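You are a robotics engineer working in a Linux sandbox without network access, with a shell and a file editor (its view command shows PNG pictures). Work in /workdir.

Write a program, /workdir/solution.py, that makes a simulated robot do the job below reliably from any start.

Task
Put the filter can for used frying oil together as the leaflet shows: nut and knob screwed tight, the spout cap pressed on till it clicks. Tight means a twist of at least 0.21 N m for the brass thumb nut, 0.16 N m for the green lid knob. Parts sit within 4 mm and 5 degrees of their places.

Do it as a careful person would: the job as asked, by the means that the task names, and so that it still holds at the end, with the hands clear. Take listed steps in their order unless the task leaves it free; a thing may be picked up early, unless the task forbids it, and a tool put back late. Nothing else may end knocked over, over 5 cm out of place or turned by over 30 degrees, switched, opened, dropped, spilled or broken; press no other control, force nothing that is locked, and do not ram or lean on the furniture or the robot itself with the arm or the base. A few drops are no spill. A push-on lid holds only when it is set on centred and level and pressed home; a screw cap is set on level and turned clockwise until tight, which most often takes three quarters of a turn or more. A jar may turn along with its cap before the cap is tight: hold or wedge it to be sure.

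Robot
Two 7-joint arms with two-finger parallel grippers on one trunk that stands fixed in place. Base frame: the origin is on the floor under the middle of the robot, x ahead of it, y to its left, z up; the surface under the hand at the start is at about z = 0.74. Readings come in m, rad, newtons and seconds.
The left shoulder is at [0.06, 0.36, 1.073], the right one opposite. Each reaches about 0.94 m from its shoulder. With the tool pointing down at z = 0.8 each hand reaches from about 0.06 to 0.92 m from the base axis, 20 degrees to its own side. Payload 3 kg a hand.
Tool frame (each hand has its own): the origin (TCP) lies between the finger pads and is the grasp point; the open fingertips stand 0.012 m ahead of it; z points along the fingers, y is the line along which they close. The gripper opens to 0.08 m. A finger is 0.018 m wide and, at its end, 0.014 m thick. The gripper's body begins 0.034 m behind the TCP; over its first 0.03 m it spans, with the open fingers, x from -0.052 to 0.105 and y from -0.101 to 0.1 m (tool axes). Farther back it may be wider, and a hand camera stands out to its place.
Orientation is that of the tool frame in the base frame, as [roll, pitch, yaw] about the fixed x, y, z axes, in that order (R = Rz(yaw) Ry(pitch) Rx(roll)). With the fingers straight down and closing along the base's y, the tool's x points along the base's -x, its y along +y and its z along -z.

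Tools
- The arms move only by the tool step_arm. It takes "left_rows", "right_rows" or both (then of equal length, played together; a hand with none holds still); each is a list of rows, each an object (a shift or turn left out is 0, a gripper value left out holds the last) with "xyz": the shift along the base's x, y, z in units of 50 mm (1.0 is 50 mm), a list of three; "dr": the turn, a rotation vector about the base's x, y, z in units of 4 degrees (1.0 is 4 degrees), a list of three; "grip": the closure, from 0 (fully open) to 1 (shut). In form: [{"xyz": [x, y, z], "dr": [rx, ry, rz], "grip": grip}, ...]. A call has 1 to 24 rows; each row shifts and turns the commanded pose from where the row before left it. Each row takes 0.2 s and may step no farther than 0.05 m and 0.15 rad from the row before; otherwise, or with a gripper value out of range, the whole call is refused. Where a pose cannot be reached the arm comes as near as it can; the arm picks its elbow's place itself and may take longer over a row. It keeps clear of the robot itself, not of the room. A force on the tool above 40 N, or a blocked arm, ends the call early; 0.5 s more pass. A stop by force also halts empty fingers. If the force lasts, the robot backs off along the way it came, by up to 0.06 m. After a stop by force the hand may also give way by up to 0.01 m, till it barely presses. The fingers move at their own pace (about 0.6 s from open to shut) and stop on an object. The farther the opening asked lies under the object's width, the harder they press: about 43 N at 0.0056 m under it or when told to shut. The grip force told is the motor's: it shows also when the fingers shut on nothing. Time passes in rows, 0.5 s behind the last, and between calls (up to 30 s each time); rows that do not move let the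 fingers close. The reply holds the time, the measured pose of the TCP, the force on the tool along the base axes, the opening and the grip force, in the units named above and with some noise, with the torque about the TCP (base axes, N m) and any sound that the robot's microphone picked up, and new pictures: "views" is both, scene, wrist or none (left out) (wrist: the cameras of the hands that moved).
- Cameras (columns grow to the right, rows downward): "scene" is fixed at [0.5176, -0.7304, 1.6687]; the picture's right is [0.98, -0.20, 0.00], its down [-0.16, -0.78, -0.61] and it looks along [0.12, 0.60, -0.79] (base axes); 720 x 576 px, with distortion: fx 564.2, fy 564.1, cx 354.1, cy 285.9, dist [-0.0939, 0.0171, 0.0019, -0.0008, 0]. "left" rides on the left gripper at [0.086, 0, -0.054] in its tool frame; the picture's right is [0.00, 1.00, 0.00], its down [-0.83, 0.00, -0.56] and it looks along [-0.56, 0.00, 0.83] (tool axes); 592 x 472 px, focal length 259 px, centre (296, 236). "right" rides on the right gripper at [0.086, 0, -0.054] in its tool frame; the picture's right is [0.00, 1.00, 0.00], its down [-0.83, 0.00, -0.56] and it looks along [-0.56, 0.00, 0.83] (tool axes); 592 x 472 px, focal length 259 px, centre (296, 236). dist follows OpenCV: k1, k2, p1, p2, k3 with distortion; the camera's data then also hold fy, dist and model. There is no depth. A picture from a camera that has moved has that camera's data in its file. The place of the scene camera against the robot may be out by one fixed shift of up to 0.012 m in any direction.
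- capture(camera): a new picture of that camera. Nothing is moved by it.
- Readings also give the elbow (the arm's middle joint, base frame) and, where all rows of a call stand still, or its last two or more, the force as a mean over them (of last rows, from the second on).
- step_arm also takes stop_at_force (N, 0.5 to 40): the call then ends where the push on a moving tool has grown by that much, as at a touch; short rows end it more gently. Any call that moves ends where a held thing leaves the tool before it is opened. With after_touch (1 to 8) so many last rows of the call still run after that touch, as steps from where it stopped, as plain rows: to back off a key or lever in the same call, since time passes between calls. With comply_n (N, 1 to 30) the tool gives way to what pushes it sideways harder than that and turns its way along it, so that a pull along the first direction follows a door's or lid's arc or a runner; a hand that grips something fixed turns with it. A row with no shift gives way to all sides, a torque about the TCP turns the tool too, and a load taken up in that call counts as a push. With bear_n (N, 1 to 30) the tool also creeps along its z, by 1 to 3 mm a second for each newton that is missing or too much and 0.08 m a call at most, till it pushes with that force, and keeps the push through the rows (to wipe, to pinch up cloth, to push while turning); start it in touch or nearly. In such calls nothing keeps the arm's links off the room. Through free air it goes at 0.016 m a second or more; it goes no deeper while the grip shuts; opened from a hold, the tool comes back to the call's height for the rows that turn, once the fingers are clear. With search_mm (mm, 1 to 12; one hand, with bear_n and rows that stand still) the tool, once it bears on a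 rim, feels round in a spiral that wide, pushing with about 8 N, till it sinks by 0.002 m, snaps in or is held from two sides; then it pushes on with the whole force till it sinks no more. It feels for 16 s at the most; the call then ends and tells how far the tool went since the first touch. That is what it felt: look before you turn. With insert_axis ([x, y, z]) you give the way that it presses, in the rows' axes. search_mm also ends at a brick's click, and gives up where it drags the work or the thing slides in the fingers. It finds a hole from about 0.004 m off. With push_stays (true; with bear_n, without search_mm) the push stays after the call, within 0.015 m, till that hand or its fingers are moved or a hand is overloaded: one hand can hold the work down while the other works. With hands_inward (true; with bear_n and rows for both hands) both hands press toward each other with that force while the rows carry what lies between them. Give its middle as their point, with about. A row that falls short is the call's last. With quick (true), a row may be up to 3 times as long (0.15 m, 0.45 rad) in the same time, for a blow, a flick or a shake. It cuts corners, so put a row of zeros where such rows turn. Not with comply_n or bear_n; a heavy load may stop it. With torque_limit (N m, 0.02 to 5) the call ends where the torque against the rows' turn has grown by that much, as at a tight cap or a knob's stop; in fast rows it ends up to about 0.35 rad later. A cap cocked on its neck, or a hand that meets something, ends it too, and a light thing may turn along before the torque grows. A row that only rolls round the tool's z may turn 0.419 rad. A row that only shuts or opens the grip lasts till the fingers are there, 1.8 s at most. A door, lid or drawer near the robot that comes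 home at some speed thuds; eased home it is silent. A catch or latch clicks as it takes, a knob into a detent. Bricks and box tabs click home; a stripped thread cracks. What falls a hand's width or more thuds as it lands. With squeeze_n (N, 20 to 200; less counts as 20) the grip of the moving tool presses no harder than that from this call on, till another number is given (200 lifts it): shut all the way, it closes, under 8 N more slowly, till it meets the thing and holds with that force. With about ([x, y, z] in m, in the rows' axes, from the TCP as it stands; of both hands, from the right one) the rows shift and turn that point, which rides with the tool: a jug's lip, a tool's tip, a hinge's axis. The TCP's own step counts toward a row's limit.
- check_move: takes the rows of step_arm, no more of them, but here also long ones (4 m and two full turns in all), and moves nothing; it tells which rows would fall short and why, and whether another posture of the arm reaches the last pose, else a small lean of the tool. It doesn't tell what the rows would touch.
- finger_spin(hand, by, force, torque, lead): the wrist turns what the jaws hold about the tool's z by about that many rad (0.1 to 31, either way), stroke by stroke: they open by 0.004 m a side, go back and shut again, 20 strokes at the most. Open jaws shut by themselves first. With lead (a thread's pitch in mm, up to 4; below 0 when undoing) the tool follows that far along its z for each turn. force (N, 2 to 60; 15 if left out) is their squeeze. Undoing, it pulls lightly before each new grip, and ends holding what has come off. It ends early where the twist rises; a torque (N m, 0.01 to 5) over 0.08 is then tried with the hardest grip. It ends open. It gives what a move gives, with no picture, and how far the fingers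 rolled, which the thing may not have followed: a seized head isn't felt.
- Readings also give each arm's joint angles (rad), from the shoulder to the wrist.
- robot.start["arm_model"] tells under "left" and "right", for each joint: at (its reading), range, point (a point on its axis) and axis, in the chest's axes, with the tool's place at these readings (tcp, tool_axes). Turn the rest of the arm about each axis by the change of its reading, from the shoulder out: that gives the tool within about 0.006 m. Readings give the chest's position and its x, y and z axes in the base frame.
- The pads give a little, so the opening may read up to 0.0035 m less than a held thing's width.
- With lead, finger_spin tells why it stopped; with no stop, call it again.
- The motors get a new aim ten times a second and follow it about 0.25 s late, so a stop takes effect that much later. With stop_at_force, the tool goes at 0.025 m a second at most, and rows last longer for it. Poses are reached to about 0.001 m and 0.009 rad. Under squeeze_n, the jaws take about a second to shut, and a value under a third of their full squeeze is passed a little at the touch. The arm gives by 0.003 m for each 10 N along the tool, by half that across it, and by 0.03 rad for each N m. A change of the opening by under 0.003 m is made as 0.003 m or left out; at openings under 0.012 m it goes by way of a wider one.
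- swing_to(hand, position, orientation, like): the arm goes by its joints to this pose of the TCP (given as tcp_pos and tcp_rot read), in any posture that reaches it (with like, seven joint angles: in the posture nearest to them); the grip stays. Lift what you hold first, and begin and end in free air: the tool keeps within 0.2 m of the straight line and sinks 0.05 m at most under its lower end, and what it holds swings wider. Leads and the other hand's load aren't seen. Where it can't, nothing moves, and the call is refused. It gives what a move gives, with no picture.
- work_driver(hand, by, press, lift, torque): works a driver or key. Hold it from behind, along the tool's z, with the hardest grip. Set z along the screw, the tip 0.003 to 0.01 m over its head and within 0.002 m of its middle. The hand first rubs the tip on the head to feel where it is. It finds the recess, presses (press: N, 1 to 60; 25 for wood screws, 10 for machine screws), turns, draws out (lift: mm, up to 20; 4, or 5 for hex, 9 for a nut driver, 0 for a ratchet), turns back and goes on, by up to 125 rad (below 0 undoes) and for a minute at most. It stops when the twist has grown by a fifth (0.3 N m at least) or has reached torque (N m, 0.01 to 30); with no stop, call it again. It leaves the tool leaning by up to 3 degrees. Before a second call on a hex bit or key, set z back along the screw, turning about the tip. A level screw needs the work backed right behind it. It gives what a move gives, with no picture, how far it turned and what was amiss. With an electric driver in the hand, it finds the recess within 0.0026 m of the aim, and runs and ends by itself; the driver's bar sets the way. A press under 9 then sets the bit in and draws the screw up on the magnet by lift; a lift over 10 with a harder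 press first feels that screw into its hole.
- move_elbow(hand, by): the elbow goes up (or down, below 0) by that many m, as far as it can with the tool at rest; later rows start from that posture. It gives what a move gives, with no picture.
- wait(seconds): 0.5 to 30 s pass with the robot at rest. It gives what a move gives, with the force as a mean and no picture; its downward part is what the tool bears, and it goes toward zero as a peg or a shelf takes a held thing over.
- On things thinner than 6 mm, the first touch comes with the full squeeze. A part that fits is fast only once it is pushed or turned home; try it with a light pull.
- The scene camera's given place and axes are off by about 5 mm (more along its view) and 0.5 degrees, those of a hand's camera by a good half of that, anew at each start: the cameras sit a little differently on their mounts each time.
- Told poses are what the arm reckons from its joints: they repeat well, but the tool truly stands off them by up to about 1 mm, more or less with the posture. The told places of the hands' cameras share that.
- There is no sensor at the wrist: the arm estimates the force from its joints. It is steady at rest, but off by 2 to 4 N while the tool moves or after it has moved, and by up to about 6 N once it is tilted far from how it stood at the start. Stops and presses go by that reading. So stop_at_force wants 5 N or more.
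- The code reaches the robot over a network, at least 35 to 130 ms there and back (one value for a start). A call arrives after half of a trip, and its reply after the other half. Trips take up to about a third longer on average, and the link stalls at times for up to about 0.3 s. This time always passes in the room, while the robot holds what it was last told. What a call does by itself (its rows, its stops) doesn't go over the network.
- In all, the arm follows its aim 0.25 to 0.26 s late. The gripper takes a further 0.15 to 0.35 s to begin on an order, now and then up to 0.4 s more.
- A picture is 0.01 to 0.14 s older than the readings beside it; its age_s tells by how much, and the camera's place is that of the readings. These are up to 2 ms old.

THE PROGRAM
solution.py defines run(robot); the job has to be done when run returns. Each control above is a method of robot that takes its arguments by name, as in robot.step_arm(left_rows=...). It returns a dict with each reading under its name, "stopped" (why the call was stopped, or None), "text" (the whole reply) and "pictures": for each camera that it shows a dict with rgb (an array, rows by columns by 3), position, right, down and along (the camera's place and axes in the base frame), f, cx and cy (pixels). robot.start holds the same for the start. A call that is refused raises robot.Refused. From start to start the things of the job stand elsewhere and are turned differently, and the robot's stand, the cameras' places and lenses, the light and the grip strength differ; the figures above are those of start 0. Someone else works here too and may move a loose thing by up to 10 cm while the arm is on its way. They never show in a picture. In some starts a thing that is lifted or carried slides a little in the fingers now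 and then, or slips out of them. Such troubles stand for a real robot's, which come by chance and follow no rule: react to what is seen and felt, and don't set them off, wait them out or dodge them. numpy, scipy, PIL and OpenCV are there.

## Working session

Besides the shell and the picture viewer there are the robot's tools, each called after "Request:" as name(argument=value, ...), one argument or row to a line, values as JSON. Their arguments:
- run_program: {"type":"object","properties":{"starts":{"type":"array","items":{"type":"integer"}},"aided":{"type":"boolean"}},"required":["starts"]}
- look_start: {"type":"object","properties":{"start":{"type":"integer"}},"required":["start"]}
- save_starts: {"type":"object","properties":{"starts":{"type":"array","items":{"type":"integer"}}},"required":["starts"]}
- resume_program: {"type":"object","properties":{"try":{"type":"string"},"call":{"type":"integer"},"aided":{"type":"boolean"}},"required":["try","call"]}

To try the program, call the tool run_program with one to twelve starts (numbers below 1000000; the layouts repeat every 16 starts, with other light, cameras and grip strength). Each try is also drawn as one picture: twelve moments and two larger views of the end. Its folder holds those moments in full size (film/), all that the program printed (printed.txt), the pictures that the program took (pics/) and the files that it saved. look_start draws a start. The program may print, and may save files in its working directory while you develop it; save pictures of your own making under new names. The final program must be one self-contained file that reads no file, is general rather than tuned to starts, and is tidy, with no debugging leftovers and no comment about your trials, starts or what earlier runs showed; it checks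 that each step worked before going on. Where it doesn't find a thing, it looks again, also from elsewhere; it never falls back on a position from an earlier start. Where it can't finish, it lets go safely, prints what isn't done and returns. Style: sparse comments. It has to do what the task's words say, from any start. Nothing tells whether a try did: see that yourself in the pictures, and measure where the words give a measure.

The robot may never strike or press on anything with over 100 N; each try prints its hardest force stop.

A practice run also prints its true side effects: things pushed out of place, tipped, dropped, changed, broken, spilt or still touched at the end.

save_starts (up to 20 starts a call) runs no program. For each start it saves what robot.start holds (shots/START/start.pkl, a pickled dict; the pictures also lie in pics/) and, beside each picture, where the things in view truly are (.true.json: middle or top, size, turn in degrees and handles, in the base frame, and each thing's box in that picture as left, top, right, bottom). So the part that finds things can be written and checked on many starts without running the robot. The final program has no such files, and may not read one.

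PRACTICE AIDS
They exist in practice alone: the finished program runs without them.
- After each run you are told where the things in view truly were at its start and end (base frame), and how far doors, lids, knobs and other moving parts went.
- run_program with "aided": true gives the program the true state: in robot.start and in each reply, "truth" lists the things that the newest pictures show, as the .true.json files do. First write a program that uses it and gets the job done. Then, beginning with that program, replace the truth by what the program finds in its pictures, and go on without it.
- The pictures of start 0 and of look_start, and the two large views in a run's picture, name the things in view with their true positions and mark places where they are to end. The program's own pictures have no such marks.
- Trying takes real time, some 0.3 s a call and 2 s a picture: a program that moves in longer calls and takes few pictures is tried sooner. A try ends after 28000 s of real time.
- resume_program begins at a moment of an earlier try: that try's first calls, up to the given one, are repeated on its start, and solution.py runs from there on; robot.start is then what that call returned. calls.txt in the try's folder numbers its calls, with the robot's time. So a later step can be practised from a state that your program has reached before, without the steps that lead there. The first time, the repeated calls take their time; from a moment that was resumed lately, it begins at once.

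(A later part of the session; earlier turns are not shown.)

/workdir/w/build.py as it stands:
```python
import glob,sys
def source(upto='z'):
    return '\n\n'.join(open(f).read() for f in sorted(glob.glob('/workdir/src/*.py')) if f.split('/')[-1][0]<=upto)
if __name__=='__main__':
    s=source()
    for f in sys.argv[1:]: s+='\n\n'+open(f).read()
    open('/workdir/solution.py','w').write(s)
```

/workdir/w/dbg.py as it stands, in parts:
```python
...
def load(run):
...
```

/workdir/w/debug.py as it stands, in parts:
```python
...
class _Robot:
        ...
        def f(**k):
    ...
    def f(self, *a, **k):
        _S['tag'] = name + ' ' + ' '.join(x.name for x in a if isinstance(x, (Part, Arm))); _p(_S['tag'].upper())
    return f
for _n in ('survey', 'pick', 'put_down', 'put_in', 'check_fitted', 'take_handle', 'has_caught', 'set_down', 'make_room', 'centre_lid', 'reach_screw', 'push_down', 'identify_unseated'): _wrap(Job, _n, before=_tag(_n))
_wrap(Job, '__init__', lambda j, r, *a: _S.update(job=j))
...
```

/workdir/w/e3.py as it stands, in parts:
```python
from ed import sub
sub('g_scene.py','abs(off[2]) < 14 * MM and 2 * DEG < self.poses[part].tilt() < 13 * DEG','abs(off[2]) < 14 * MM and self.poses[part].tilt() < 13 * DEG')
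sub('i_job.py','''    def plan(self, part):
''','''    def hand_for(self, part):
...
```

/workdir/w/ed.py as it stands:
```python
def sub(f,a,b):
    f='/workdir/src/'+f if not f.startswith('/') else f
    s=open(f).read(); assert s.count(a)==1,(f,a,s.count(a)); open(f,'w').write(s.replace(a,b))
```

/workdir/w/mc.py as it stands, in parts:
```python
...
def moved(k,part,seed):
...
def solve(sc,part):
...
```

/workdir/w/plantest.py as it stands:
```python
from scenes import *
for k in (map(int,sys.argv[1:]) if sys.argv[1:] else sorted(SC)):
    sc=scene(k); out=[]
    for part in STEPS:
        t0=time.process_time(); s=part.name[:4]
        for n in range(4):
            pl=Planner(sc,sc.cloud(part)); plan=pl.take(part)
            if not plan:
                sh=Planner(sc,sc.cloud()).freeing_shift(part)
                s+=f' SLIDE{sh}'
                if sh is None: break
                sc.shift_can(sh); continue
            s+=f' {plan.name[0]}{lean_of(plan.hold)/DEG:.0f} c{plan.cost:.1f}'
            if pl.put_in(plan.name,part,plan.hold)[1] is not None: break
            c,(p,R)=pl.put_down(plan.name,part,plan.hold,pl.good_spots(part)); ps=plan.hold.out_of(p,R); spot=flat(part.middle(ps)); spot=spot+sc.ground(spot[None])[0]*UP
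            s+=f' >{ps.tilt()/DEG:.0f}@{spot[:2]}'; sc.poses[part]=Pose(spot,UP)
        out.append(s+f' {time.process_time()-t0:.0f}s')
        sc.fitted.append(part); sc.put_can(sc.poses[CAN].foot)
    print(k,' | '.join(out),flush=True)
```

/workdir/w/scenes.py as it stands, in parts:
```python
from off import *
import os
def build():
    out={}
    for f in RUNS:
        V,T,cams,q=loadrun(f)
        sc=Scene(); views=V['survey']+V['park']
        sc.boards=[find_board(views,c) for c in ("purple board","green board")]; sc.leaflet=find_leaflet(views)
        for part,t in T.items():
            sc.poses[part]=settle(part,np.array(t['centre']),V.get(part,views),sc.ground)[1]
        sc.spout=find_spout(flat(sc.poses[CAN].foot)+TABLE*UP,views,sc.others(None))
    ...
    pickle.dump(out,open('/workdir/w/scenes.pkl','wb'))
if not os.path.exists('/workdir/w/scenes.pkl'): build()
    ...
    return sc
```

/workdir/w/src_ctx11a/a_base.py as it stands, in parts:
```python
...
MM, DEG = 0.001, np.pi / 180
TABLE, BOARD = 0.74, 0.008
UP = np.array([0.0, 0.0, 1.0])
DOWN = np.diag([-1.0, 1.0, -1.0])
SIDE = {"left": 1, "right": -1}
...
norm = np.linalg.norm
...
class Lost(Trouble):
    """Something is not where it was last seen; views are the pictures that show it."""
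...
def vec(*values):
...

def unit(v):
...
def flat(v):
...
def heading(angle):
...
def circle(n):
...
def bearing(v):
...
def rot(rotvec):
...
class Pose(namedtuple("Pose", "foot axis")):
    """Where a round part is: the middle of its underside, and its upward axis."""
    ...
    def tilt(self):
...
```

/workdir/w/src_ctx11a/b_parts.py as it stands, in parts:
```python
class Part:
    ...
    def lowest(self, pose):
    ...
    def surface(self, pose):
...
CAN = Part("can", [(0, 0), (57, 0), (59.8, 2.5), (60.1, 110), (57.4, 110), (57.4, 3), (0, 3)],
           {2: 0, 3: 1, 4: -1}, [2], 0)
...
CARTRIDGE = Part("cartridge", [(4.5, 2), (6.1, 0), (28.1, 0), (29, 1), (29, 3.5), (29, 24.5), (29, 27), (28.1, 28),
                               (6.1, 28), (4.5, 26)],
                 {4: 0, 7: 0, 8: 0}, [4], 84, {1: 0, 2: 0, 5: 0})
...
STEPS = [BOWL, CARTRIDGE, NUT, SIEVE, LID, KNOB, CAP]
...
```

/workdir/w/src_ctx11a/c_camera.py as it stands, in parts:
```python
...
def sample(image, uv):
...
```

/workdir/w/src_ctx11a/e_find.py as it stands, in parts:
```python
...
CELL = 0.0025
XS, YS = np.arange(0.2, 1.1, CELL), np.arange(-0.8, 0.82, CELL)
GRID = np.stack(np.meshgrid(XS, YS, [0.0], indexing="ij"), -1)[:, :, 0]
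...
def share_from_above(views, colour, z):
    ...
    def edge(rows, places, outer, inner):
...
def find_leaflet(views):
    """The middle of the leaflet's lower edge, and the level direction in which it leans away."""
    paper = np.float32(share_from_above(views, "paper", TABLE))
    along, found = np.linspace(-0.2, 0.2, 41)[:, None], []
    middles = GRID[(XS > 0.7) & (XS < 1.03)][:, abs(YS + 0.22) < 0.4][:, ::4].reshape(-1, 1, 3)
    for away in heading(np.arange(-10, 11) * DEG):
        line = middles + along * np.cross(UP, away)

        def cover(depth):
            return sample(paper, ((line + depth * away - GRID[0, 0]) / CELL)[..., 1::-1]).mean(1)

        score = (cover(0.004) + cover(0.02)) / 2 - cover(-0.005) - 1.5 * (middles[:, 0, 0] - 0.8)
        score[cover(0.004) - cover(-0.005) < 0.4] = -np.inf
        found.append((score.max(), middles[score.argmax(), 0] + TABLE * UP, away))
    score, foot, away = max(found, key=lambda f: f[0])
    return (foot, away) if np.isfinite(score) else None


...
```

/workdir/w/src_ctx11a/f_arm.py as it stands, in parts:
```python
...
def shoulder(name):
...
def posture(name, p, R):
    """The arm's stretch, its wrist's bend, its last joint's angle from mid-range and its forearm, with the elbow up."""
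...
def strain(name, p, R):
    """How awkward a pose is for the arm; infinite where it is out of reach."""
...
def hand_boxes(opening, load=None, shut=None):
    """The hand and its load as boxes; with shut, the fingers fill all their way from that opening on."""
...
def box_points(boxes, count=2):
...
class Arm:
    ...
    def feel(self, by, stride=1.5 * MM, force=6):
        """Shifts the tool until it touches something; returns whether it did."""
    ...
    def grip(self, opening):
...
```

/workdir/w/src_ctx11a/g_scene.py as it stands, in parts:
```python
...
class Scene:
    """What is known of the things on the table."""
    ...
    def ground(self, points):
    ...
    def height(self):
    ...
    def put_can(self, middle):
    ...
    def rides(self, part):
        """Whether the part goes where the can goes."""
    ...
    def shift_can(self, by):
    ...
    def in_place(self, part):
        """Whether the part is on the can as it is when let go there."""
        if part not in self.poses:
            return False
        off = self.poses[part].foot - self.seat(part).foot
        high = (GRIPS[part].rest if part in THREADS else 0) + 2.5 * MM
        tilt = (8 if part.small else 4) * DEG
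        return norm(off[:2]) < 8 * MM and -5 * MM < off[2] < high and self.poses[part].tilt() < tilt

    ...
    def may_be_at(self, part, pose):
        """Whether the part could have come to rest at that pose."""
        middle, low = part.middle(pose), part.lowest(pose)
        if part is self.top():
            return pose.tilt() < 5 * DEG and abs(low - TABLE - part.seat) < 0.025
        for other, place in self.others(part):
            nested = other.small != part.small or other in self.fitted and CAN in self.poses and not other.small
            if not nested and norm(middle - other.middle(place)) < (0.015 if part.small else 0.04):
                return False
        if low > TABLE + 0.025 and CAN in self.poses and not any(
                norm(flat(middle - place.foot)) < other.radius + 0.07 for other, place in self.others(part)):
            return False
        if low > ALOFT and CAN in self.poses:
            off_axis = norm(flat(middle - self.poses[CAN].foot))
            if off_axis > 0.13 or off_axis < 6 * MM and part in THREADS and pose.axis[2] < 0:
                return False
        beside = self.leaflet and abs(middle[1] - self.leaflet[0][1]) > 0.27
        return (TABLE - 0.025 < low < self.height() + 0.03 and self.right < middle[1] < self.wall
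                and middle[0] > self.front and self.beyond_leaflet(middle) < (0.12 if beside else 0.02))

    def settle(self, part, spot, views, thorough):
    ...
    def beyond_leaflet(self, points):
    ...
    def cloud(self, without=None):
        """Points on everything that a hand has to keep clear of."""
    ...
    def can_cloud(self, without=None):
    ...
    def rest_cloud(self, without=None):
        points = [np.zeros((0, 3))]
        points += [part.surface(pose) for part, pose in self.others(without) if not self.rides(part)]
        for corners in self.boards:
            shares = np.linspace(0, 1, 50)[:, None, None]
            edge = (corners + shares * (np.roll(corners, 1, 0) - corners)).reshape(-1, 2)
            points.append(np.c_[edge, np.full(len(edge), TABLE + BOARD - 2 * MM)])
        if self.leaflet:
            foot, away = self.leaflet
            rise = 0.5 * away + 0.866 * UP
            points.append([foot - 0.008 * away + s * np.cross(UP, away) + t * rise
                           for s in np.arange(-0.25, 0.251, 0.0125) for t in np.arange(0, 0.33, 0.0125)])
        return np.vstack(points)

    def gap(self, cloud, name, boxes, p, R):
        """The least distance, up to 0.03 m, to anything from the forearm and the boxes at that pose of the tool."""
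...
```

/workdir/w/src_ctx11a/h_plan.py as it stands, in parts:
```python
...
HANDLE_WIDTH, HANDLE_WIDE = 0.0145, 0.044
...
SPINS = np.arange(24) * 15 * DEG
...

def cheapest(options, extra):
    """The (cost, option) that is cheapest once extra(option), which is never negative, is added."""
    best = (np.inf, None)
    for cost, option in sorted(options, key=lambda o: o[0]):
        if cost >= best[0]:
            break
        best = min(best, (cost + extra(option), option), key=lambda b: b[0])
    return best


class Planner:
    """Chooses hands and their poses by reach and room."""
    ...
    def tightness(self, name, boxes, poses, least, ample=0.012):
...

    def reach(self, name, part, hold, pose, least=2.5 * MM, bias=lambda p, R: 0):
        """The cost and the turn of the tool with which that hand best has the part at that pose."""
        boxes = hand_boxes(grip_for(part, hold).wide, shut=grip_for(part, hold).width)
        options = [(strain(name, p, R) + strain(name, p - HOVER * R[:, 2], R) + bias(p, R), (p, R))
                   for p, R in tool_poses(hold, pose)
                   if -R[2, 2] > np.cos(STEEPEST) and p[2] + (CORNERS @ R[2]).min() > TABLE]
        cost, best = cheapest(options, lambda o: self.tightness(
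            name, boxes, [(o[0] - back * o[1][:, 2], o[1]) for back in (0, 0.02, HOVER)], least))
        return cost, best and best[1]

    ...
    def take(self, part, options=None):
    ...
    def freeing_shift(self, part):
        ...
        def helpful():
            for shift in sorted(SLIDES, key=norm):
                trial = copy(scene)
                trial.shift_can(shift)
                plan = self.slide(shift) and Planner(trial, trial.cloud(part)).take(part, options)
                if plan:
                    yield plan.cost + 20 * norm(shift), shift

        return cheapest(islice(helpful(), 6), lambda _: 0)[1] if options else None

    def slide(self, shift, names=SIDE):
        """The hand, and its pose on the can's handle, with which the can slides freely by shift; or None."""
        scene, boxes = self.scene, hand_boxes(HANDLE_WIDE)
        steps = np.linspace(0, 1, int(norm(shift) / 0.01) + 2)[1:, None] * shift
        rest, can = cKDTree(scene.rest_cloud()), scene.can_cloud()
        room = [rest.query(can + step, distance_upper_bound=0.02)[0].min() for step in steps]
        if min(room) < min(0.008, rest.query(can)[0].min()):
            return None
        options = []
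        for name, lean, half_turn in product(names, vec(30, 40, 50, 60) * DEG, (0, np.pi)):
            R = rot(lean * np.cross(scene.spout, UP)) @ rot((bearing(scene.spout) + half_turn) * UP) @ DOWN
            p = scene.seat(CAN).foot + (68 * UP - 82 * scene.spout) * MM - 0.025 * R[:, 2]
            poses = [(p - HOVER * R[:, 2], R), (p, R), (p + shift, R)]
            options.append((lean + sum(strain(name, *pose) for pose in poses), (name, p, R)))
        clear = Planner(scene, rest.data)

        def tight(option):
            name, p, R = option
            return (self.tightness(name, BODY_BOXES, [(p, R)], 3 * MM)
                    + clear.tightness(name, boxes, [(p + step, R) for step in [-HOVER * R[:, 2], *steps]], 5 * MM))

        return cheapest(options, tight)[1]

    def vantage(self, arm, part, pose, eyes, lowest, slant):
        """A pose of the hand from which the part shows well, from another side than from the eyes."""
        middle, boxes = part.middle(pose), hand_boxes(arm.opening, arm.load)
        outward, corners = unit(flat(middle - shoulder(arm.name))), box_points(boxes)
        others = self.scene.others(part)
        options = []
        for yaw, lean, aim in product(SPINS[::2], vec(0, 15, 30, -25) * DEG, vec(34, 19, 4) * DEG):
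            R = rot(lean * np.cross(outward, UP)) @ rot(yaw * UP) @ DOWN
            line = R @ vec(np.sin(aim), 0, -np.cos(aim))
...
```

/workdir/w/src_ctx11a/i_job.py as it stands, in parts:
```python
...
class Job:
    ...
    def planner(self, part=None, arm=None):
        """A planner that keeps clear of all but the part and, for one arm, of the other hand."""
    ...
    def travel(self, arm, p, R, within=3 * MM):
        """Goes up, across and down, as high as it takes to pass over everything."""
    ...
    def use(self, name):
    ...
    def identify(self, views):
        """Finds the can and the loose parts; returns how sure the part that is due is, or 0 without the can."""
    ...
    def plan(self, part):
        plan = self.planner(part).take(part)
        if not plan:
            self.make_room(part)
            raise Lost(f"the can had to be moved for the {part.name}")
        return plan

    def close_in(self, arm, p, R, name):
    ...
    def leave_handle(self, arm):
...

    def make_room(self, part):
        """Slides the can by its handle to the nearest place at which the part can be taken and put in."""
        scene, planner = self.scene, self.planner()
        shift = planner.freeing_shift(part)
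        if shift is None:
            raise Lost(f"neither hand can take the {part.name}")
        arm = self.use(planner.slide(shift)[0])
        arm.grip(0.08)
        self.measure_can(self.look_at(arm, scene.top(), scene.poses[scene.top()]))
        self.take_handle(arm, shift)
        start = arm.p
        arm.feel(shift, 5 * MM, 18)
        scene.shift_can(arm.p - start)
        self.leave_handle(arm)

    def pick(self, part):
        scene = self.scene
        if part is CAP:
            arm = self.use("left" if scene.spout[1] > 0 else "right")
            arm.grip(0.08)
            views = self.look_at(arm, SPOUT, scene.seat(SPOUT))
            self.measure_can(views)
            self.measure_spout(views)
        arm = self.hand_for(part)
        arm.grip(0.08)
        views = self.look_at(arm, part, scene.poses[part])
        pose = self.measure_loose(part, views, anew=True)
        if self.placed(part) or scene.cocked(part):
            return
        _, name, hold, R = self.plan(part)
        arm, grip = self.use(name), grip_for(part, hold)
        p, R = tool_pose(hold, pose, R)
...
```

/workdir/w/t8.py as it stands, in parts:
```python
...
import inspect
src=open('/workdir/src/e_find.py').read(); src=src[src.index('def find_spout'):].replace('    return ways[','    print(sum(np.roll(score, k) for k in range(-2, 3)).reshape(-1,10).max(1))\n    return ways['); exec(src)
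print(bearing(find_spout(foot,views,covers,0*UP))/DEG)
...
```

```bash
cd /workdir/w; cat > e1.py <<'E'
from ed import sub
sub('e_find.py','''    paper = np.float32(share_from_above(views, "paper", TABLE))
    along, found = np.linspace(-0.2, 0.2, 41)[:, None], []
    middles = GRID[(XS > 0.7) & (XS < 1.03)][:, abs(YS + 0.22) < 0.4][:, ::4].reshape(-1, 1, 3)
    for away in heading(np.arange(-10, 11) * DEG):
        line = middles + along * np.cross(UP, away)

        def cover(depth):
            return sample(paper, ((line + depth * away - GRID[0, 0]) / CELL)[..., 1::-1]).mean(1)

        score = (cover(0.004) + cover(0.02)) / 2 - cover(-0.005) - 1.5 * (middles[:, 0, 0] - 0.8)
        score[cover(0.004) - cover(-0.005) < 0.4] = -np.inf
        found.append((score.max(), middles[score.argmax(), 0] + TABLE * UP, away))
    score, foot, away = max(found, key=lambda f: f[0])
    return (foot, away) if np.isfinite(score) else None
''','''    share = np.float32(share_from_above(views, "paper", TABLE))

    def paper(points):
        return sample(share, ((points - GRID[0, 0]) / CELL)[..., 1::-1])

    along, found = np.linspace(-0.2, 0.2, 41)[:, None], []
    middles = GRID[(XS > 0.7) & (XS < 1.03)][:, abs(YS + 0.22) < 0.4][:, ::4].reshape(-1, 1, 3)
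    for away in heading(np.arange(-10, 11) * DEG):
        line = middles + along * np.cross(UP, away)
        before, near, far = (paper(line + depth * away).mean(1) for depth in (-0.005, 0.004, 0.02))
        score = (near + far) / 2 - before - 1.5 * (middles[:, 0, 0] - 0.8)
        score[near - before < 0.4] = -np.inf
        found.append((score.max(), middles[score.argmax(), 0] + TABLE * UP, away))
    score, foot, away = max(found, key=lambda f: f[0])
    if not np.isfinite(score):
        return None
    # The parts lie toward its left, so that is the end to know well.
    line = foot + (LEAFLET_HALF + np.arange(-24, 25)[:, None] * CELL) * np.cross(UP, away)
    seen = np.minimum(2.5 * paper(line + 0.003 * away), 1)
    end = line[5 + np.convolve(seen, np.repeat([-1, 1], 6), "valid").argmax()]
    return end - LEAFLET_HALF * np.cross(UP, away), away
''')
sub('a_base.py','TABLE, BOARD = 0.74, 0.008\n','TABLE, BOARD, LEAFLET_HALF = 0.74, 0.008, 0.21\n')
sub('g_scene.py','''        beside = self.leaflet and abs(middle[1] - self.leaflet[0][1]) > 0.27
        return (TABLE - 0.025 < low < self.height() + 0.03 and self.right < middle[1] < self.wall
                and middle[0] > self.front and self.beyond_leaflet(middle) < (0.12 if beside else 0.02))
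''','''        beside = self.leaflet and abs(middle[1] - self.leaflet[0][1]) > LEAFLET_HALF + 0.01
        inset = min(part.radius, 0.03)
        return (TABLE - 0.025 < low < self.height() + 0.03 and self.right + inset < middle[1] < self.wall
                and middle[0] > self.front + inset and self.beyond_leaflet(middle) < (0.12 if beside else 0.02))
''')
sub('g_scene.py','''            rise = 0.5 * away + 0.866 * UP
            points.append([foot - 0.008 * away + s * np.cross(UP, away) + t * rise
                           for s in np.arange(-0.25, 0.251, 0.0125) for t in np.arange(0, 0.33, 0.0125)])
''','''            edge = foot - 0.008 * away + np.arange(LEAFLET_HALF + 0.01, -0.25, -0.0125)[:, None] * np.cross(UP, away)
            points += [edge + t * (0.5 * away + 0.866 * UP) for t in np.arange(0, 0.33, 0.0125)]
            points.append(edge[0] + np.arange(0, 0.2, 0.0125)[:, None] * away)
''')
sub('h_plan.py','''    def slide(self, shift, names=SIDE):
        """The hand, and its pose on the can's handle, with which the can slides freely by shift; or None."""
        scene, boxes = self.scene, hand_boxes(HANDLE_WIDE)
        steps = np.linspace(0, 1, int(norm(shift) / 0.01) + 2)[1:, None] * shift
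        rest, can = cKDTree(scene.rest_cloud()), scene.can_cloud()
        room = [rest.query(can + step, distance_upper_bound=0.02)[0].min() for step in steps]
        if min(room) < min(0.008, rest.query(can)[0].min()):
            return None
''','''    def slide(self, shift, names=SIDE):
        """The hand, and its pose on the can's handle, with which the can slides freely by shift; or None."""
        scene, boxes, steps = self.scene, hand_boxes(HANDLE_WIDE), steps_along(shift)
        clear = Planner(scene, scene.rest_cloud())
        if not clear.lets_slide(scene.can_cloud(), shift):
            return None
''')
sub('h_plan.py','''        clear = Planner(scene, rest.data)

''','''
''')
sub('h_plan.py','''    def reach(self, name, part, hold, pose, least''','''    def lets_slide(self, points, shift):
        """Whether the thing with these points on it keeps clear of the others as it slides by shift."""
        others = cKDTree(self.cloud)
        room = [others.query(points + step, distance_upper_bound=0.02)[0].min() for step in steps_along(shift)]
        return min(room) >= min(0.008, others.query(points)[0].min())

    def reach(self, name, part, hold, pose, least''')
sub('h_plan.py','''def cheapest(options, extra):''','''def steps_along(shift):
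    return np.linspace(0, 1, int(norm(shift) / 0.01) + 2)[1:, None] * shift


def cheapest(options, extra):''')
sub('h_plan.py','''    def vantage(self, arm''','''    def drag(self, part):
        """The hand, its pose with the shut fingertips on the part, and a shift that frees the part; or None."""
        pose, boxes = self.scene.poses[part], hand_boxes(0)
        skin, middle, tips = part.surface(pose), flat(part.middle(pose)), box_points(boxes[[0, 4]], 3)
        spot = middle - max(0, part.radius - 0.027) * unit(middle)
        spot[2] = skin[norm(flat(skin - spot), axis=1) < 0.012, 2].max(initial=TABLE)
        touches = []
        for name, lean, way, spin in product(SIDE, vec(15, 30, 45, 60) * DEG, circle(24), SPINS[::6]):
            R = rot(lean * np.cross(way, UP)) @ rot((bearing(way) + spin) * UP) @ DOWN
            p = spot - R @ tips[tips @ R[2] < (tips @ R[2]).min() + MM].mean(0)
            touches.append((lean + strain(name, p, R) + strain(name, p + 0.03 * UP, R), (name, p, R)))
        shifts = np.vstack([0.05 * circle(12), 0.1 * circle(12)])
        for shift in sorted(shifts, key=lambda shift: 2 * norm(shift) + norm(middle + shift - 0.55 * X)):
            trial = copy(self.scene)
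            trial.poses = {**trial.poses, part: Pose(pose.foot + shift, pose.axis)}
            if self.lets_slide(skin, shift) and Planner(trial, self.cloud).take(part):
                touch = cheapest(touches, lambda o: strain(o[0], o[1] + shift, o[2]) + self.tightness(
                    o[0], boxes, [(o[1] + step, o[2]) for step in [0.03 * UP, *steps_along(shift)]], 5 * MM))[1]
                if touch:
                    return *touch, shift
        return None

    def vantage(self, arm''')
sub('i_job.py','''        if not plan:
            self.make_room(part)
            raise Lost(f"the can had to be moved for the {part.name}")
        return plan
''','''        if plan:
            return plan
        if self.slide_can(part):
            raise Lost(f"the can had to be moved for the {part.name}")
        if self.drag(part):
            raise Lost(f"the {part.name} had to be drawn out")
        raise Lost(f"neither hand can take the {part.name}")
''')
sub('i_job.py','''    def make_room(self, part):
        """Slides the can by its handle to the nearest place at which the part can be taken and put in."""''','''    def slide_can(self, part):
        """Slides the can by its handle to a place at which the part can be taken and put in, if there is one."""''')
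sub('i_job.py','''            raise Lost(f"neither hand can take the {part.name}")
        arm = self.use(planner''','''            return False
        arm = self.use(planner''')
sub('i_job.py','''        scene.shift_can(arm.p - start)
        self.leave_handle(arm)
''','''        scene.shift_can(arm.p - start)
        self.leave_handle(arm)
        return True

    def drag(self, part):
        """Draws a low part along the table under the fingertips to a place where it can be taken, if there is one."""
        aim = part.height < 0.04 and not self.scene.rides(part) and self.planner(part).drag(part)
        if not aim:
            return False
        name, p, R, shift = aim
        arm = self.use(name)
        arm.grip(0)
        self.travel(arm, p + 0.03 * UP, R, MM)
        if arm.feel(-0.036 * UP):
            arm.shift(-MM * UP)
            arm.feel(shift, 5 * MM, 18)
        arm.shift(0.04 * UP)
        return True
''')
E
python e1.py; sed -i "s/'make_room'/'slide_can', 'drag'/" debug.py
cat > t6.py <<'E'
from mc import *
sc=scene(9,CARTRIDGE); sc.leaflet=(vec(.8375,-.295,.74),vec(1,0,0)); sc.put_can(vec(.617,-.041,0)); sc.poses[CARTRIDGE]=Pose(vec(.877,-.044,.74),UP)
def show(sc,part):
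    t=time.time(); r=Planner(sc,sc.cloud(part)).drag(part); print(part.name, r and (r[0],r[1]*1000,r[2][:,2],r[2][:,0],r[3]),time.time()-t)
show(sc,CARTRIDGE)
for seed in (74,11,65): show(moved(seed//2%16,STEPS[seed%7],seed)[0],STEPS[seed%7])
E
python t6.py
```

```text
cartridge None 27.516384840011597
lid None 21.741793870925903
lid None 17.67766046524048
nut None 3.5413131713867188
```

```bash
cd /workdir/w; cat > t7.py <<'E'
from mc import *
def dbg(sc,part):
    self=Planner(sc,sc.cloud(part))
    pose, boxes = self.scene.poses[part], hand_boxes(0)
    skin, middle, tips = part.surface(pose), flat(part.middle(pose)), box_points(boxes[[0, 4]], 3)
    spot = middle - max(0, part.radius - 0.027) * unit(middle)
    spot[2] = skin[norm(flat(skin - spot), axis=1) < 0.012, 2].max(initial=TABLE)
    print(part.name,spot*1000,sc.leaflet[0]*1000)
    res=[]
    for name, lean, way, spin in product(SIDE, vec(15, 30, 45, 60) * DEG, circle(24), SPINS[::3]):
        R = rot(lean * np.cross(way, UP)) @ rot((bearing(way) + spin) * UP) @ DOWN
        p = spot - R @ tips[tips @ R[2] < (tips @ R[2]).min() + MM].mean(0)
        ps=posture(name,p,R)
        if ps.stretch<.73: res.append((round(sc.gap(self.cloud,name,boxes,p,R)*1000,1),name,round(lean/DEG),round(bearing(R[:,2])/DEG),round(spin/DEG),round(ps.stretch,3),round(ps.bend,2),round(ps.roll,2),round(strain(name,p,R),1)))
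    res.sort(key=lambda r:-r[0])
    for r in res[:10]: print(*r)
    print('feasible')
    for r in [r for r in res if r[-1]<99][:4]: print(*r)
sc=scene(9,CARTRIDGE); sc.leaflet=(vec(.8375,-.295,.74),vec(1,0,0)); sc.put_can(vec(.617,-.041,0)); sc.poses[CARTRIDGE]=Pose(vec(.877,-.044,.74),UP)
dbg(sc,CARTRIDGE)
for seed in (74,11): dbg(moved(seed//2%16,STEPS[seed%7],seed)[0],STEPS[seed%7])
E
python t7.py
```

```text
cartridge [875.  -43.9 768. ] [ 837.5 -295.   740. ]
0.0 right 45 60 45 0.717 0.64 -1.25 inf
0.0 right 45 60 90 0.714 0.61 -2.08 inf
0.0 right 45 60 135 0.713 0.6 -2.88 inf
0.0 right 45 60 180 0.712 0.6 2.6 inf
0.0 right 45 60 225 0.717 0.64 1.89 inf
0.0 right 45 60 270 0.714 0.61 1.06 inf
0.0 right 45 60 315 0.713 0.6 0.26 inf
0.0 right 60 60 180 0.705 0.62 2.19 2.4
0.0 right 60 75 180 0.727 0.94 2.17 inf
-2.4 right 45 60 0 0.712 0.6 -0.54 inf
feasible
0.0 right 60 60 180 0.705 0.62 2.19 2.4
-8.7 right 60 60 45 0.707 0.63 -1.68 2.2
-8.7 right 60 60 225 0.707 0.63 1.47 2.2
-8.7 right 60 60 315 0.703 0.62 -0.16 1.8
lid [880.43  13.39 753.43] [ 840. -310.  740.]
6.1 left 60 -60 180 0.721 0.61 2.27 inf
-3.6 left 45 -60 180 0.73 0.65 2.67 inf
-4.9 left 45 -60 45 0.73 0.64 0.33 inf
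-4.9 left 45 -60 225 0.73 0.64 -2.81 inf
-17.0 left 45 -60 0 0.73 0.65 -0.47 inf
-23.3 left 60 -60 45 0.72 0.61 -0.07 inf
-23.3 left 60 -60 135 0.725 0.62 1.5 inf
-23.3 left 60 -60 225 0.72 0.61 3.07 inf
-23.3 left 60 -60 315 0.725 0.62 -1.64 inf
-32.3 left 60 -45 135 0.716 0.33 1.74 inf
feasible
lid [871.47   4.37 753.43] [ 840. -310.  740.]
-1.2 left 60 -60 180 0.716 0.59 2.3 inf
-9.0 left 45 -60 135 0.73 0.64 1.9 inf
-9.0 left 45 -60 315 0.73 0.64 -1.24 inf
-13.7 left 45 -60 180 0.724 0.63 2.68 inf
-13.9 left 45 -60 45 0.725 0.63 0.34 inf
-13.9 left 45 -60 225 0.725 0.63 -2.8 inf
-14.5 left 45 -60 90 0.726 0.63 1.12 inf
-14.5 left 45 -60 270 0.726 0.63 -2.02 inf
-17.0 left 45 -60 0 0.724 0.63 -0.46 inf
-23.3 left 60 -60 45 0.714 0.58 -0.03 inf
feasible
-45.6 left 60 -45 135 0.711 0.33 1.79 3.4
-45.6 left 60 -45 315 0.711 0.33 -1.35 3.2
-49.9 left 60 -45 90 0.709 0.33 1.01 3.0
-49.9 left 60 -45 270 0.709 0.33 -2.13 3.5
```

```bash
cd /workdir/w; cat > mc3.py <<'E'
from mc import *
def selfmoved(k,part,seed):
    rng=np.random.default_rng(seed)
    for _ in range(200):
        sc=scene(k,part); d=heading(rng.uniform(0,2*np.pi))*rng.uniform(.06,.1); turn=rot(rng.uniform(-.2,.2)*UP)
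        sc.leaflet=(sc.leaflet[0]+vec(0,.01,0),sc.leaflet[1])
        ps=sc.poses[part]; m=part.middle(ps)+d; axis=turn@ps.axis if ps.tilt()>.5 else UP
        g=sc.ground(m+part.radius*circle(16))
        if np.ptp(g) and part.small: continue
        ps=Pose(m-axis*part.height/2,axis); ps=Pose(ps.foot+(g.max()-part.lowest(ps))*UP,axis); sc.poses[part]=ps
        c=sc.cloud(part); c=c[(c[:,2]>TABLE+.0065)&(c[:,2]<.86)]
        if norm(flat(c-m),axis=1).min()<part.radius+.004 or m[0]<sc.front+part.radius or sc.beyond_leaflet(m)>-part.radius-.005 and abs(m[1]-sc.leaflet[0][1])<.22+part.radius: continue
        if sc.beyond_leaflet(m)>.19-part.radius or m[1]>sc.wall-part.radius: continue
        if any(norm(flat(o.foot-m))<q.radius for q,o in sc.others(part)): continue
        return sc
if __name__=='__main__':
    for seed in range(int(sys.argv[1]),int(sys.argv[2]),2):
        k,part=seed//2%16,STEPS[seed%7]
        sc=selfmoved(k,part,seed)
        if sc is None: continue
        m=part.middle(sc.poses[part])
        far=m[0]>.74 or abs(m[1])>.4 or m[0]<.36
        print(seed,'L',k,part.name,m[:2],int(sc.poses[part].tilt()/DEG),'|',solve(sc,part) if far else 'near',flush=True)
E
(timeout 570 python mc3.py 0 2240 > mc_a.txt &  timeout 570 python mc3.py 1 2240 > mc_b.txt; wait); cat mc_a.txt mc_b.txt | wc -l; grep -h "FAIL\|NOVIEW" mc_a.txt mc_b.txt
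```

```text
737
74 L 5 lid [0.92 0.03] 0 |  SLIDENone FAIL
298 L 5 lid [ 0.91 -0.  ] 0 |  SLIDENone FAIL
522 L 5 lid [0.92 0.04] 0 |  SLIDENone FAIL
608 L 0 cap [ 0.97 -0.09] 0 |  SLIDENone FAIL
183 L 11 cartridge [ 0.88 -0.05] 0 |  SLIDENone FAIL
235 L 5 lid [0.91 0.09] 0 |  SLIDENone FAIL
539 L 13 bowl [0.99 0.16] 0 |  SLIDENone FAIL
545 L 0 cap [ 0.91 -0.03] 0 |  SLIDENone FAIL
683 L 5 lid [0.92 0.03] 0 |  SLIDENone FAIL
763 L 13 bowl [0.99 0.13] 0 |  SLIDENone FAIL
```

```bash
cd /workdir/w; cat > t7.py <<'E'
from mc3 import *
def dbg(sc,part):
    self=Planner(sc,sc.cloud(part))
    pose, boxes = self.scene.poses[part], hand_boxes(0)
    skin, middle, tips = part.surface(pose), flat(part.middle(pose)), box_points(boxes[[0, 4]], 3)
    res=[]
    for name in SIDE:
      spot = middle - (part.radius - 0.008) * unit(flat(middle-shoulder(name)))
      spot[2] = skin[norm(flat(skin - spot), axis=1) < 0.008, 2].max(initial=TABLE)
      for lean, way, spin in product(np.arange(30,70,5) * DEG, circle(36), SPINS):
        if way[0]<0: continue
        R = rot(lean * np.cross(way, UP)) @ rot((bearing(way) + spin) * UP) @ DOWN
        p = spot - R @ tips[tips @ R[2] < (tips @ R[2]).min() + MM].mean(0)
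        ps=posture(name,p,R)
        if strain(name,p,R)<99: res.append((round(sc.gap(self.cloud,name,boxes,p,R)*1000,1),name,round(lean/DEG),round(bearing(R[:,2])/DEG),round(spin/DEG),round(ps.stretch,3),round(ps.bend,2),round(ps.roll,2),round(strain(name,p,R),1)))
    res.sort(key=lambda r:-r[0])
    print(part.name,middle*1000,sum(r[0]>3 for r in res),[' '.join(map(str,r)) for r in res[:2]],flush=True)
sc=scene(9,CARTRIDGE); sc.leaflet=(vec(.8375,-.295,.74),vec(1,0,0)); sc.put_can(vec(.617,-.041,0)); sc.poses[CARTRIDGE]=Pose(vec(.877,-.044,.74),UP)
dbg(sc,CARTRIDGE)
for seed in (74,298,522,608,183,235,545,683): dbg(selfmoved(seed//2%16,STEPS[seed%7],seed),STEPS[seed%7])
E
python t7.py
```

```text
cartridge [877. -44.   0.] 0 ['0.0 right 30 50 45 0.712 0.62 -0.83 2.4', '0.0 right 30 50 225 0.712 0.62 2.31 3.0']
lid [922.13  33.9    0.  ] 14 ['14.7 left 45 -60 180 0.706 0.57 2.51 2.8', '14.7 left 50 -70 195 0.707 0.73 2.52 2.9']
lid [906.57  -2.69   0.  ] 8 ['13.9 left 50 -70 180 0.711 0.71 2.32 2.9', '13.9 left 50 -70 195 0.703 0.68 2.53 2.7']
lid [918.2   38.04   0.  ] 22 ['14.7 left 45 -60 165 0.71 0.6 2.27 2.8', '14.7 left 45 -60 180 0.702 0.56 2.48 2.5']
cap [969.85 -92.49   0.  ] 0 []
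cartridge [877.09 -51.04   0.  ] 0 ['0.0 right 45 70 45 0.711 0.76 -1.53 2.4', '0.0 right 45 70 225 0.711 0.76 1.61 2.4']
lid [909.69  88.     0.  ] 93 ['13.9 left 30 -70 45 0.707 0.78 0.23 2.0', '13.9 left 30 -70 180 0.707 0.78 2.57 3.0']
cap [909.6  -33.49   0.  ] 0 []
lid [917.93  25.76   0.  ] 14 ['14.7 left 45 -60 180 0.705 0.56 2.51 2.8', '14.7 left 50 -70 195 0.705 0.72 2.52 2.8']
```

```bash
cd /workdir/w; cp src_ctx11a/h_plan.py src_ctx11a/i_job.py ../src/; sed -i "s/'slide_can', 'drag'/'make_room'/" debug.py; diff -r src_ctx11a ../src | grep -c '^[<>]'
cat > mc4.py <<'E'
from mc3 import *
import mc3
for seed in range(int(sys.argv[1]),int(sys.argv[2]),2):
    k,part=seed//2%16,STEPS[seed%7]
    m=part.middle(scene(k,part).poses[part])
    if m[0]<.74: continue
    sc=selfmoved(k,part,seed)
    if sc is None: continue
    m=part.middle(sc.poses[part]); dy=m[1]-sc.leaflet[0][1]
    if sc.beyond_leaflet(m)<-.1 or dy>.36 or dy<.15: continue
    rej=sc.beyond_leaflet(m)>.02 and dy+.008<.27
    new=solve(sc,part)
    sc=selfmoved(k,part,seed); sc.leaflet=(sc.leaflet[0]+vec(0,.022,0),sc.leaflet[1])
    print(seed,'L',k,part.name,m[:2],'REJ'*int(rej),'| new',new,'| old',solve(sc,part),flush=True)
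E
(timeout 560 python mc4.py 0 4480 > mc_a.txt &  timeout 560 python mc4.py 1 4480 > mc_b.txt; wait); cat mc_a.txt mc_b.txt | wc -l; tail -qn1 mc_a.txt mc_b.txt; grep -h "FAIL\|REJ" mc_a.txt mc_b.txt
```

```text
38
29
574 L 15 bowl [0.88 0.19]  | new  l-10 c1.6 | old  l-10 c1.6
631 L 11 cartridge [ 0.83 -0.07]  | new  SLIDE[-0.1  -0.06  0.  ] r-20 c13.3 >0@[0.7 0. ] r0 c1.3 | old  SLIDE[-0.1  -0.09  0.  ] r-25 c13.9 >0@[0.68 0.  ] r0 c1.4
74 L 5 lid [0.92 0.03]  | new  SLIDENone FAIL | old  SLIDENone FAIL
298 L 5 lid [ 0.91 -0.  ]  | new  SLIDENone FAIL | old  SLIDENone FAIL
522 L 5 lid [0.92 0.04]  | new  SLIDENone FAIL | old  SLIDENone FAIL
183 L 11 cartridge [ 0.88 -0.05]  | new  SLIDENone FAIL | old  SLIDENone FAIL
539 L 13 bowl [0.99 0.16]  | new  SLIDENone FAIL | old  SLIDENone FAIL
545 L 0 cap [ 0.91 -0.03]  | new  SLIDENone FAIL | old  SLIDENone FAIL
```

```bash
cd /workdir/w; python - <<'E'
from ed import sub
sub('g_scene.py','np.arange(LEAFLET_HALF + 0.01, -0.25, -0.0125)','np.arange(LEAFLET_HALF + 0.025, -0.255, -0.0125)')
E
diff -r src_ctx11a ../src
cat > t8.py <<'E'
from dbg import *
import sys
TR={0:(1.031,-.348),1:(.93,-.248),2:(.927,-.367),3:(.98,-.298),4:(.923,-.316),5:(.93,-.298),7:(1.033,-.257),8:(.976,-.246),10:(.93,-.248),11:(.93,-.348),12:(.934,-.137),13:(.981,-.185),14:(.98,-.298),15:(.929,-.15),9:(.93,-.298)}
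class J(Job):
    def __init__(s,sc): s.arms={}; s.scene=sc; s.fastened=set(); s.sightings={}
for f in sorted(glob.glob('/workdir/runs/04[37]_*/dbg.pkl'))[int(sys.argv[1])::2]:
    run=f.split('/')[-2]; k=int(run.split('start')[1])%16
    V,d=load(run); vs=[V[i] for i in range(6)]; T={}
    for e in d['log'][:6]: T.update(e['truth'])
    sc=Scene(); sc.boards=d['boards']; sc.front,sc.right,sc.wall=d['table']; sc.leaflet=find_leaflet(vs)
    t=TR.get(k,(np.nan,np.nan)); y=t[1]-.0925*np.sin(bearing(sc.leaflet[1]))
    s=J(sc).identify(vs)
    print(run,k,'leaflet',np.round((sc.leaflet[0][:2]-[t[0]-.0925,y])*1000,1),round(s,2),{p.name:(round(1000*norm(p.middle(sc.poses[p])-T[p.name]['centre'])) if p in sc.poses else None) for p in STEPS+[CAN] if p.name in T},flush=True)
E
(timeout 560 python t8.py 0 > mc_a.txt &  timeout 560 python t8.py 1 > mc_b.txt; wait); cat mc_a.txt mc_b.txt
```

```text
diff -r src_ctx11a/a_base.py ../src/a_base.py
14c14
< TABLE, BOARD = 0.74, 0.008
---
> TABLE, BOARD, LEAFLET_HALF = 0.74, 0.008, 0.21
diff -r src_ctx11a/e_find.py ../src/e_find.py
218c218,222
<     paper = np.float32(share_from_above(views, "paper", TABLE))
---
>     share = np.float32(share_from_above(views, "paper", TABLE))
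> 
>     def paper(points):
>         return sample(share, ((points - GRID[0, 0]) / CELL)[..., 1::-1])
> 
223,228c227,229
< 
<         def cover(depth):
<             return sample(paper, ((line + depth * away - GRID[0, 0]) / CELL)[..., 1::-1]).mean(1)
< 
<         score = (cover(0.004) + cover(0.02)) / 2 - cover(-0.005) - 1.5 * (middles[:, 0, 0] - 0.8)
<         score[cover(0.004) - cover(-0.005) < 0.4] = -np.inf
---
>         before, near, far = (paper(line + depth * away).mean(1) for depth in (-0.005, 0.004, 0.02))
>         score = (near + far) / 2 - before - 1.5 * (middles[:, 0, 0] - 0.8)
>         score[near - before < 0.4] = -np.inf
231c232,238
<     return (foot, away) if np.isfinite(score) else None
---
>     if not np.isfinite(score):
>         return None
>     # The parts lie toward its left, so that is the end to know well.
>     line = foot + (LEAFLET_HALF + np.arange(-24, 25)[:, None] * CELL) * np.cross(UP, away)
>     seen = np.minimum(2.5 * paper(line + 0.003 * away), 1)
>     end = line[5 + np.convolve(seen, np.repeat([-1, 1], 6), "valid").argmax()]
>     return end - LEAFLET_HALF * np.cross(UP, away), away
diff -r src_ctx11a/g_scene.py ../src/g_scene.py
80,82c80,83
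<         beside = self.leaflet and abs(middle[1] - self.leaflet[0][1]) > 0.27
<         return (TABLE - 0.025 < low < self.height() + 0.03 and self.right < middle[1] < self.wall
<                 and middle[0] > self.front and self.beyond_leaflet(middle) < (0.12 if beside else 0.02))
---
>         beside = self.leaflet and abs(middle[1] - self.leaflet[0][1]) > LEAFLET_HALF + 0.01
>         inset = min(part.radius, 0.03)
>         return (TABLE - 0.025 < low < self.height() + 0.03 and self.right + inset < middle[1] < self.wall
>                 and middle[0] > self.front + inset and self.beyond_leaflet(middle) < (0.12 if beside else 0.02))
149,151c150,152
<             rise = 0.5 * away + 0.866 * UP
<             points.append([foot - 0.008 * away + s * np.cross(UP, away) + t * rise
<                            for s in np.arange(-0.25, 0.251, 0.0125) for t in np.arange(0, 0.33, 0.0125)])
---
>             edge = foot - 0.008 * away + np.arange(LEAFLET_HALF + 0.025, -0.255, -0.0125)[:, None] * np.cross(UP, away)
>             points += [edge + t * (0.5 * away + 0.866 * UP) for t in np.arange(0, 0.33, 0.0125)]
>             points.append(edge[0] + np.arange(0, 0.2, 0.0125)[:, None] * away)
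043_start54 6 leaflet [nan nan] 0.72 {'bowl': 0, 'cartridge': 1, 'nut': 1, 'sieve': 1, 'lid': 2, 'knob': 1, 'cap': 1, 'can': 1}
043_start57 9 leaflet [0. 3.] 0.83 {'bowl': 1, 'cartridge': 1, 'nut': 1, 'sieve': 1, 'lid': 2, 'knob': 1, 'cap': 1, 'can': 2}
043_start62 14 leaflet [0.  0.5] 0.59 {'bowl': 2, 'cartridge': 0, 'nut': 1, 'sieve': 1, 'lid': 1, 'knob': 1, 'cap': 2, 'can': 1}
043_start64 0 leaflet [ 1.5 -7.9] 0.67 {'bowl': 2, 'cartridge': 1, 'nut': 0, 'sieve': 1, 'lid': 2, 'knob': 1, 'cap': 1, 'can': 1}
043_start66 2 leaflet [0.3 1.1] 0.74 {'bowl': 0, 'cartridge': 0, 'nut': 1, 'sieve': 2, 'lid': 1, 'knob': 1, 'cap': 2, 'can': 2}
043_start69 5 leaflet [0.  0.5] 0.7 {'bowl': 1, 'cartridge': 1, 'nut': 2, 'sieve': 2, 'lid': 1, 'knob': 2, 'cap': 1, 'can': 1}
047_start62 14 leaflet [0. 3.] 0.59 {'bowl': 1, 'cartridge': 0, 'nut': 1, 'sieve': 1, 'lid': 1, 'knob': 1, 'cap': 2, 'can': 1}
047_start70 6 leaflet [nan nan] 0.57 {'bowl': 1, 'cartridge': 1, 'nut': 0, 'sieve': 1, 'lid': 2, 'knob': 1, 'cap': 1, 'can': 1}
047_start72 8 leaflet [1.8 5.3] 0.78 {'bowl': 2, 'cartridge': 2, 'nut': 2, 'sieve': 2, 'lid': 2, 'knob': 2, 'cap': 3, 'can': 2}
047_start74 10 leaflet [0.  5.5] 0.68 {'bowl': 2, 'cartridge': 1, 'nut': 1, 'sieve': 2, 'lid': 4, 'knob': 3, 'cap': 1, 'can': 3}
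047_start76 12 leaflet [-1.5 -3. ] 0.76 {'bowl': 1, 'cartridge': 0, 'nut': 1, 'sieve': 1, 'lid': 1, 'knob': 0, 'cap': 1, 'can': 1}
047_start79 15 leaflet [-1.6  1.6] 0.6 {'bowl': 1, 'cartridge': 1, 'nut': 0, 'sieve': 2, 'lid': 1, 'knob': 4, 'cap': 1, 'can': 1}
043_start55 7 leaflet [-0.5  2. ] 0.74 {'bowl': 1, 'cartridge': 1, 'nut': 1, 'sieve': 1, 'lid': 1, 'knob': 1, 'cap': 0, 'can': 2}
043_start59 11 leaflet [-2.5 -2. ] 0.76 {'bowl': 1, 'cartridge': 1, 'nut': 1, 'sieve': 1, 'lid': 2, 'knob': 1, 'cap': 1, 'can': 1}
043_start63 15 leaflet [-1.7  6.6] 0.67 {'bowl': 1, 'cartridge': 0, 'nut': 1, 'sieve': 1, 'lid': 1, 'knob': 1, 'cap': 1, 'can': 1}
043_start65 1 leaflet [2.5 5.5] 0.71 {'bowl': 2, 'cartridge': 1, 'nut': 1, 'sieve': 2, 'lid': 3, 'knob': 1, 'cap': 0, 'can': 1}
043_start67 3 leaflet [0. 3.] 0.74 {'bowl': 2, 'cartridge': 2, 'nut': 2, 'sieve': 2, 'lid': 1, 'knob': 1, 'cap': 1, 'can': 2}
043_start77 13 leaflet [1.6 3.4] 0.67 {'bowl': 0, 'cartridge': 1, 'nut': 1, 'sieve': 1, 'lid': 1, 'knob': 2, 'cap': 1, 'can': 2}
047_start68 4 leaflet [0.1 2.8] 0.7 {'bowl': 2, 'cartridge': 1, 'nut': 0, 'sieve': 1, 'lid': 2, 'knob': 1, 'cap': 1, 'can': 2}
047_start71 7 leaflet [-0.7  3.6] 0.73 {'bowl': 2, 'cartridge': 2, 'nut': 2, 'sieve': 3, 'lid': 1, 'knob': 1, 'cap': 0, 'can': 2}
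047_start73 9 leaflet [0. 3.] 0.7 {'bowl': 1, 'cartridge': 0, 'nut': 1, 'sieve': 1, 'lid': 2, 'knob': 1, 'cap': 1, 'can': 2}
047_start75 11 leaflet [0.  0.5] 0.78 {'bowl': 2, 'cartridge': 2, 'nut': 2, 'sieve': 2, 'lid': 3, 'knob': 2, 'cap': 2, 'can': 3}
047_start78 14 leaflet [2.5 3. ] 0.69 {'bowl': 2, 'cartridge': 1, 'nut': 2, 'sieve': 1, 'lid': 1, 'knob': 1, 'cap': 2, 'can': 2}
047_start80 0 leaflet [ 1.5 -5.4] 0.69 {'bowl': 2, 'cartridge': 2, 'nut': 2, 'sieve': 2, 'lid': 1, 'knob': 1, 'cap': 2, 'can': 3}
```

```bash
cd /workdir/w; sed 's/sc=scene(k); out=\[\]/sc=scene(k); sc.leaflet=(sc.leaflet[0]+vec(0,.013,0),sc.leaflet[1]); out=[]/' plantest.py > pt2.py; (timeout 560 python pt2.py 0 1 2 3 4 5 6 7 > mc_a.txt &  timeout 560 python pt2.py 8 9 10 11 12 13 14 15 > mc_b.txt; wait); cat mc_a.txt mc_b.txt; cd ..; python w/build.py; awk 'length>120' solution.py; cp solution.py w/final_b.py
```

```text
0 bowl l-10 c3.9 0s | cart r0 c2.6 0s | nut r0 c1.8 0s | siev r0 c1.3 0s | lid l-20 c1.4 0s | knob r20 c11.3 >0@[0.51 0.  ] r0 c1.6 2s | cap SLIDE[-0.14  0.06  0.  ] r-25 c17.1 >0@[ 0.44 -0.14] l-15 c3.3 105s
1 bowl l0 c0.0 0s | cart l0 c3.2 0s | nut r0 c4.4 0s | siev r0 c1.3 0s | lid l25 c2.0 0s | knob r0 c1.3 0s | cap SLIDE[-0.07  0.09  0.  ] r-10 c14.4 >0@[ 0.46 -0.04] l-15 c3.3 184s
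2 bowl l0 c0.0 0s | cart l0 c7.7 0s | nut r15 c11.2 >0@[0.48 0.  ] r0 c1.9 3s | siev r0 c0.6 0s | lid l10 c0.6 0s | knob r-20 c13.7 >0@[0.45 0.06] r0 c1.5 2s | cap SLIDE[0.04 0.03 0.  ] r115 c38.2 >62@[0.5 0. ] l-15 c3.0 78s
3 bowl l0 c0.0 0s | cart r25 c11.3 >0@[0.5 0. ] r0 c1.6 3s | nut r0 c2.3 0s | siev r0 c1.3 0s | lid l5 c0.4 0s | knob r0 c1.1 0s | cap l-15 c3.0 1s
4 bowl l0 c0.0 0s | cart l0 c1.5 0s | nut r0 c4.5 0s | siev r0 c0.4 0s | lid l10 c0.7 0s | knob r0 c2.1 0s | cap l-15 c4.5 1s
5 bowl l0 c0.0 0s | cart r0 c1.8 0s | nut r0 c4.4 0s | siev r0 c1.3 0s | lid l-30 c15.5 >0@[0.46 0.02] r5 c0.3 3s | knob r0 c1.8 0s | cap SLIDE[0.   0.03 0.  ] r-20 c13.4 >0@[0.4  0.12] l-25 c4.5 51s
6 bowl l0 c0.0 0s | cart l0 c7.2 0s | nut r0 c4.7 0s | siev r0 c0.5 0s | lid l10 c0.5 0s | knob r0 c4.6 0s | cap l-15 c5.2 1s
7 bowl l0 c0.0 0s | cart r-30 c13.8 >0@[0.5 0. ] l0 c1.9 3s | nut r0 c2.5 0s | siev r0 c0.4 0s | lid l15 c0.8 0s | knob l0 c2.3 0s | cap l-15 c2.9 1s
8 bowl l10 c2.9 0s | cart r0 c1.9 0s | nut r0 c2.3 0s | siev r0 c1.3 0s | lid l0 c0.0 0s | knob l0 c1.2 0s | cap r15 c12.0 >0@[0.5 0. ] l-20 c3.7 9s
9 bowl l0 c0.0 0s | cart SLIDE[-0.04 -0.03  0.  ] l-30 c13.9 >0@[0.42 0.  ] r0 c2.7 30s | nut r20 c11.8 >0@[0.42 0.02] r0 c2.5 3s | siev r0 c0.4 0s | lid l15 c0.9 0s | knob r15 c11.2 >0@[0.43 0.02] r0 c2.1 1s | cap SLIDE[-0.04  0.03  0.  ] r5 c14.0 >0@[0.4  0.08] l-25 c4.9 54s
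10 bowl l0 c0.2 0s | cart l0 c2.3 0s | nut r0 c3.9 0s | siev r0 c1.3 0s | lid l25 c1.6 0s | knob r-35 c17.2 >5@[ 0.47 -0.04] l0 c1.5 3s | cap l-25 c3.7 1s
11 bowl l0 c0.0 0s | cart l40 c19.3 >0@[ 0.44 -0.06] l0 c1.6 5s | nut r15 c11.3 >0@[ 0.44 -0.04] l0 c2.0 3s | siev r0 c1.1 0s | lid r5 c0.3 0s | knob l0 c5.9 0s | cap l-20 c5.4 1s
12 bowl l0 c0.0 0s | cart l-15 c11.7 >0@[ 0.42 -0.02] l0 c2.3 4s | nut r0 c4.2 0s | siev r0 c0.4 0s | lid l25 c1.8 0s | knob l0 c1.1 0s | cap l-25 c7.3 0s
13 bowl l35 c12.9 >0@[0.5  0.04] l0 c0.0 3s | cart l0 c1.3 0s | nut r0 c4.4 0s | siev r0 c1.3 0s | lid l5 c0.4 0s | knob r0 c5.9 0s | cap r130 c37.6 >77@[0.5 0. ] l-15 c3.0 10s
14 bowl l0 c0.0 0s | cart l0 c2.9 0s | nut r0 c2.3 0s | siev r0 c1.3 0s | lid l5 c0.5 0s | knob r0 c1.4 0s | cap r0 c12.0 >0@[0.48 0.08] l-15 c3.2 8s
15 bowl l0 c0.1 0s | cart r35 c12.3 >0@[0.46 0.04] l0 c2.6 4s | nut l0 c5.2 0s | siev r0 c1.4 0s | lid l0 c0.0 0s | knob r55 c17.3 >0@[0.47 0.04] l0 c2.4 2s | cap l-15 c3.2 1s
```

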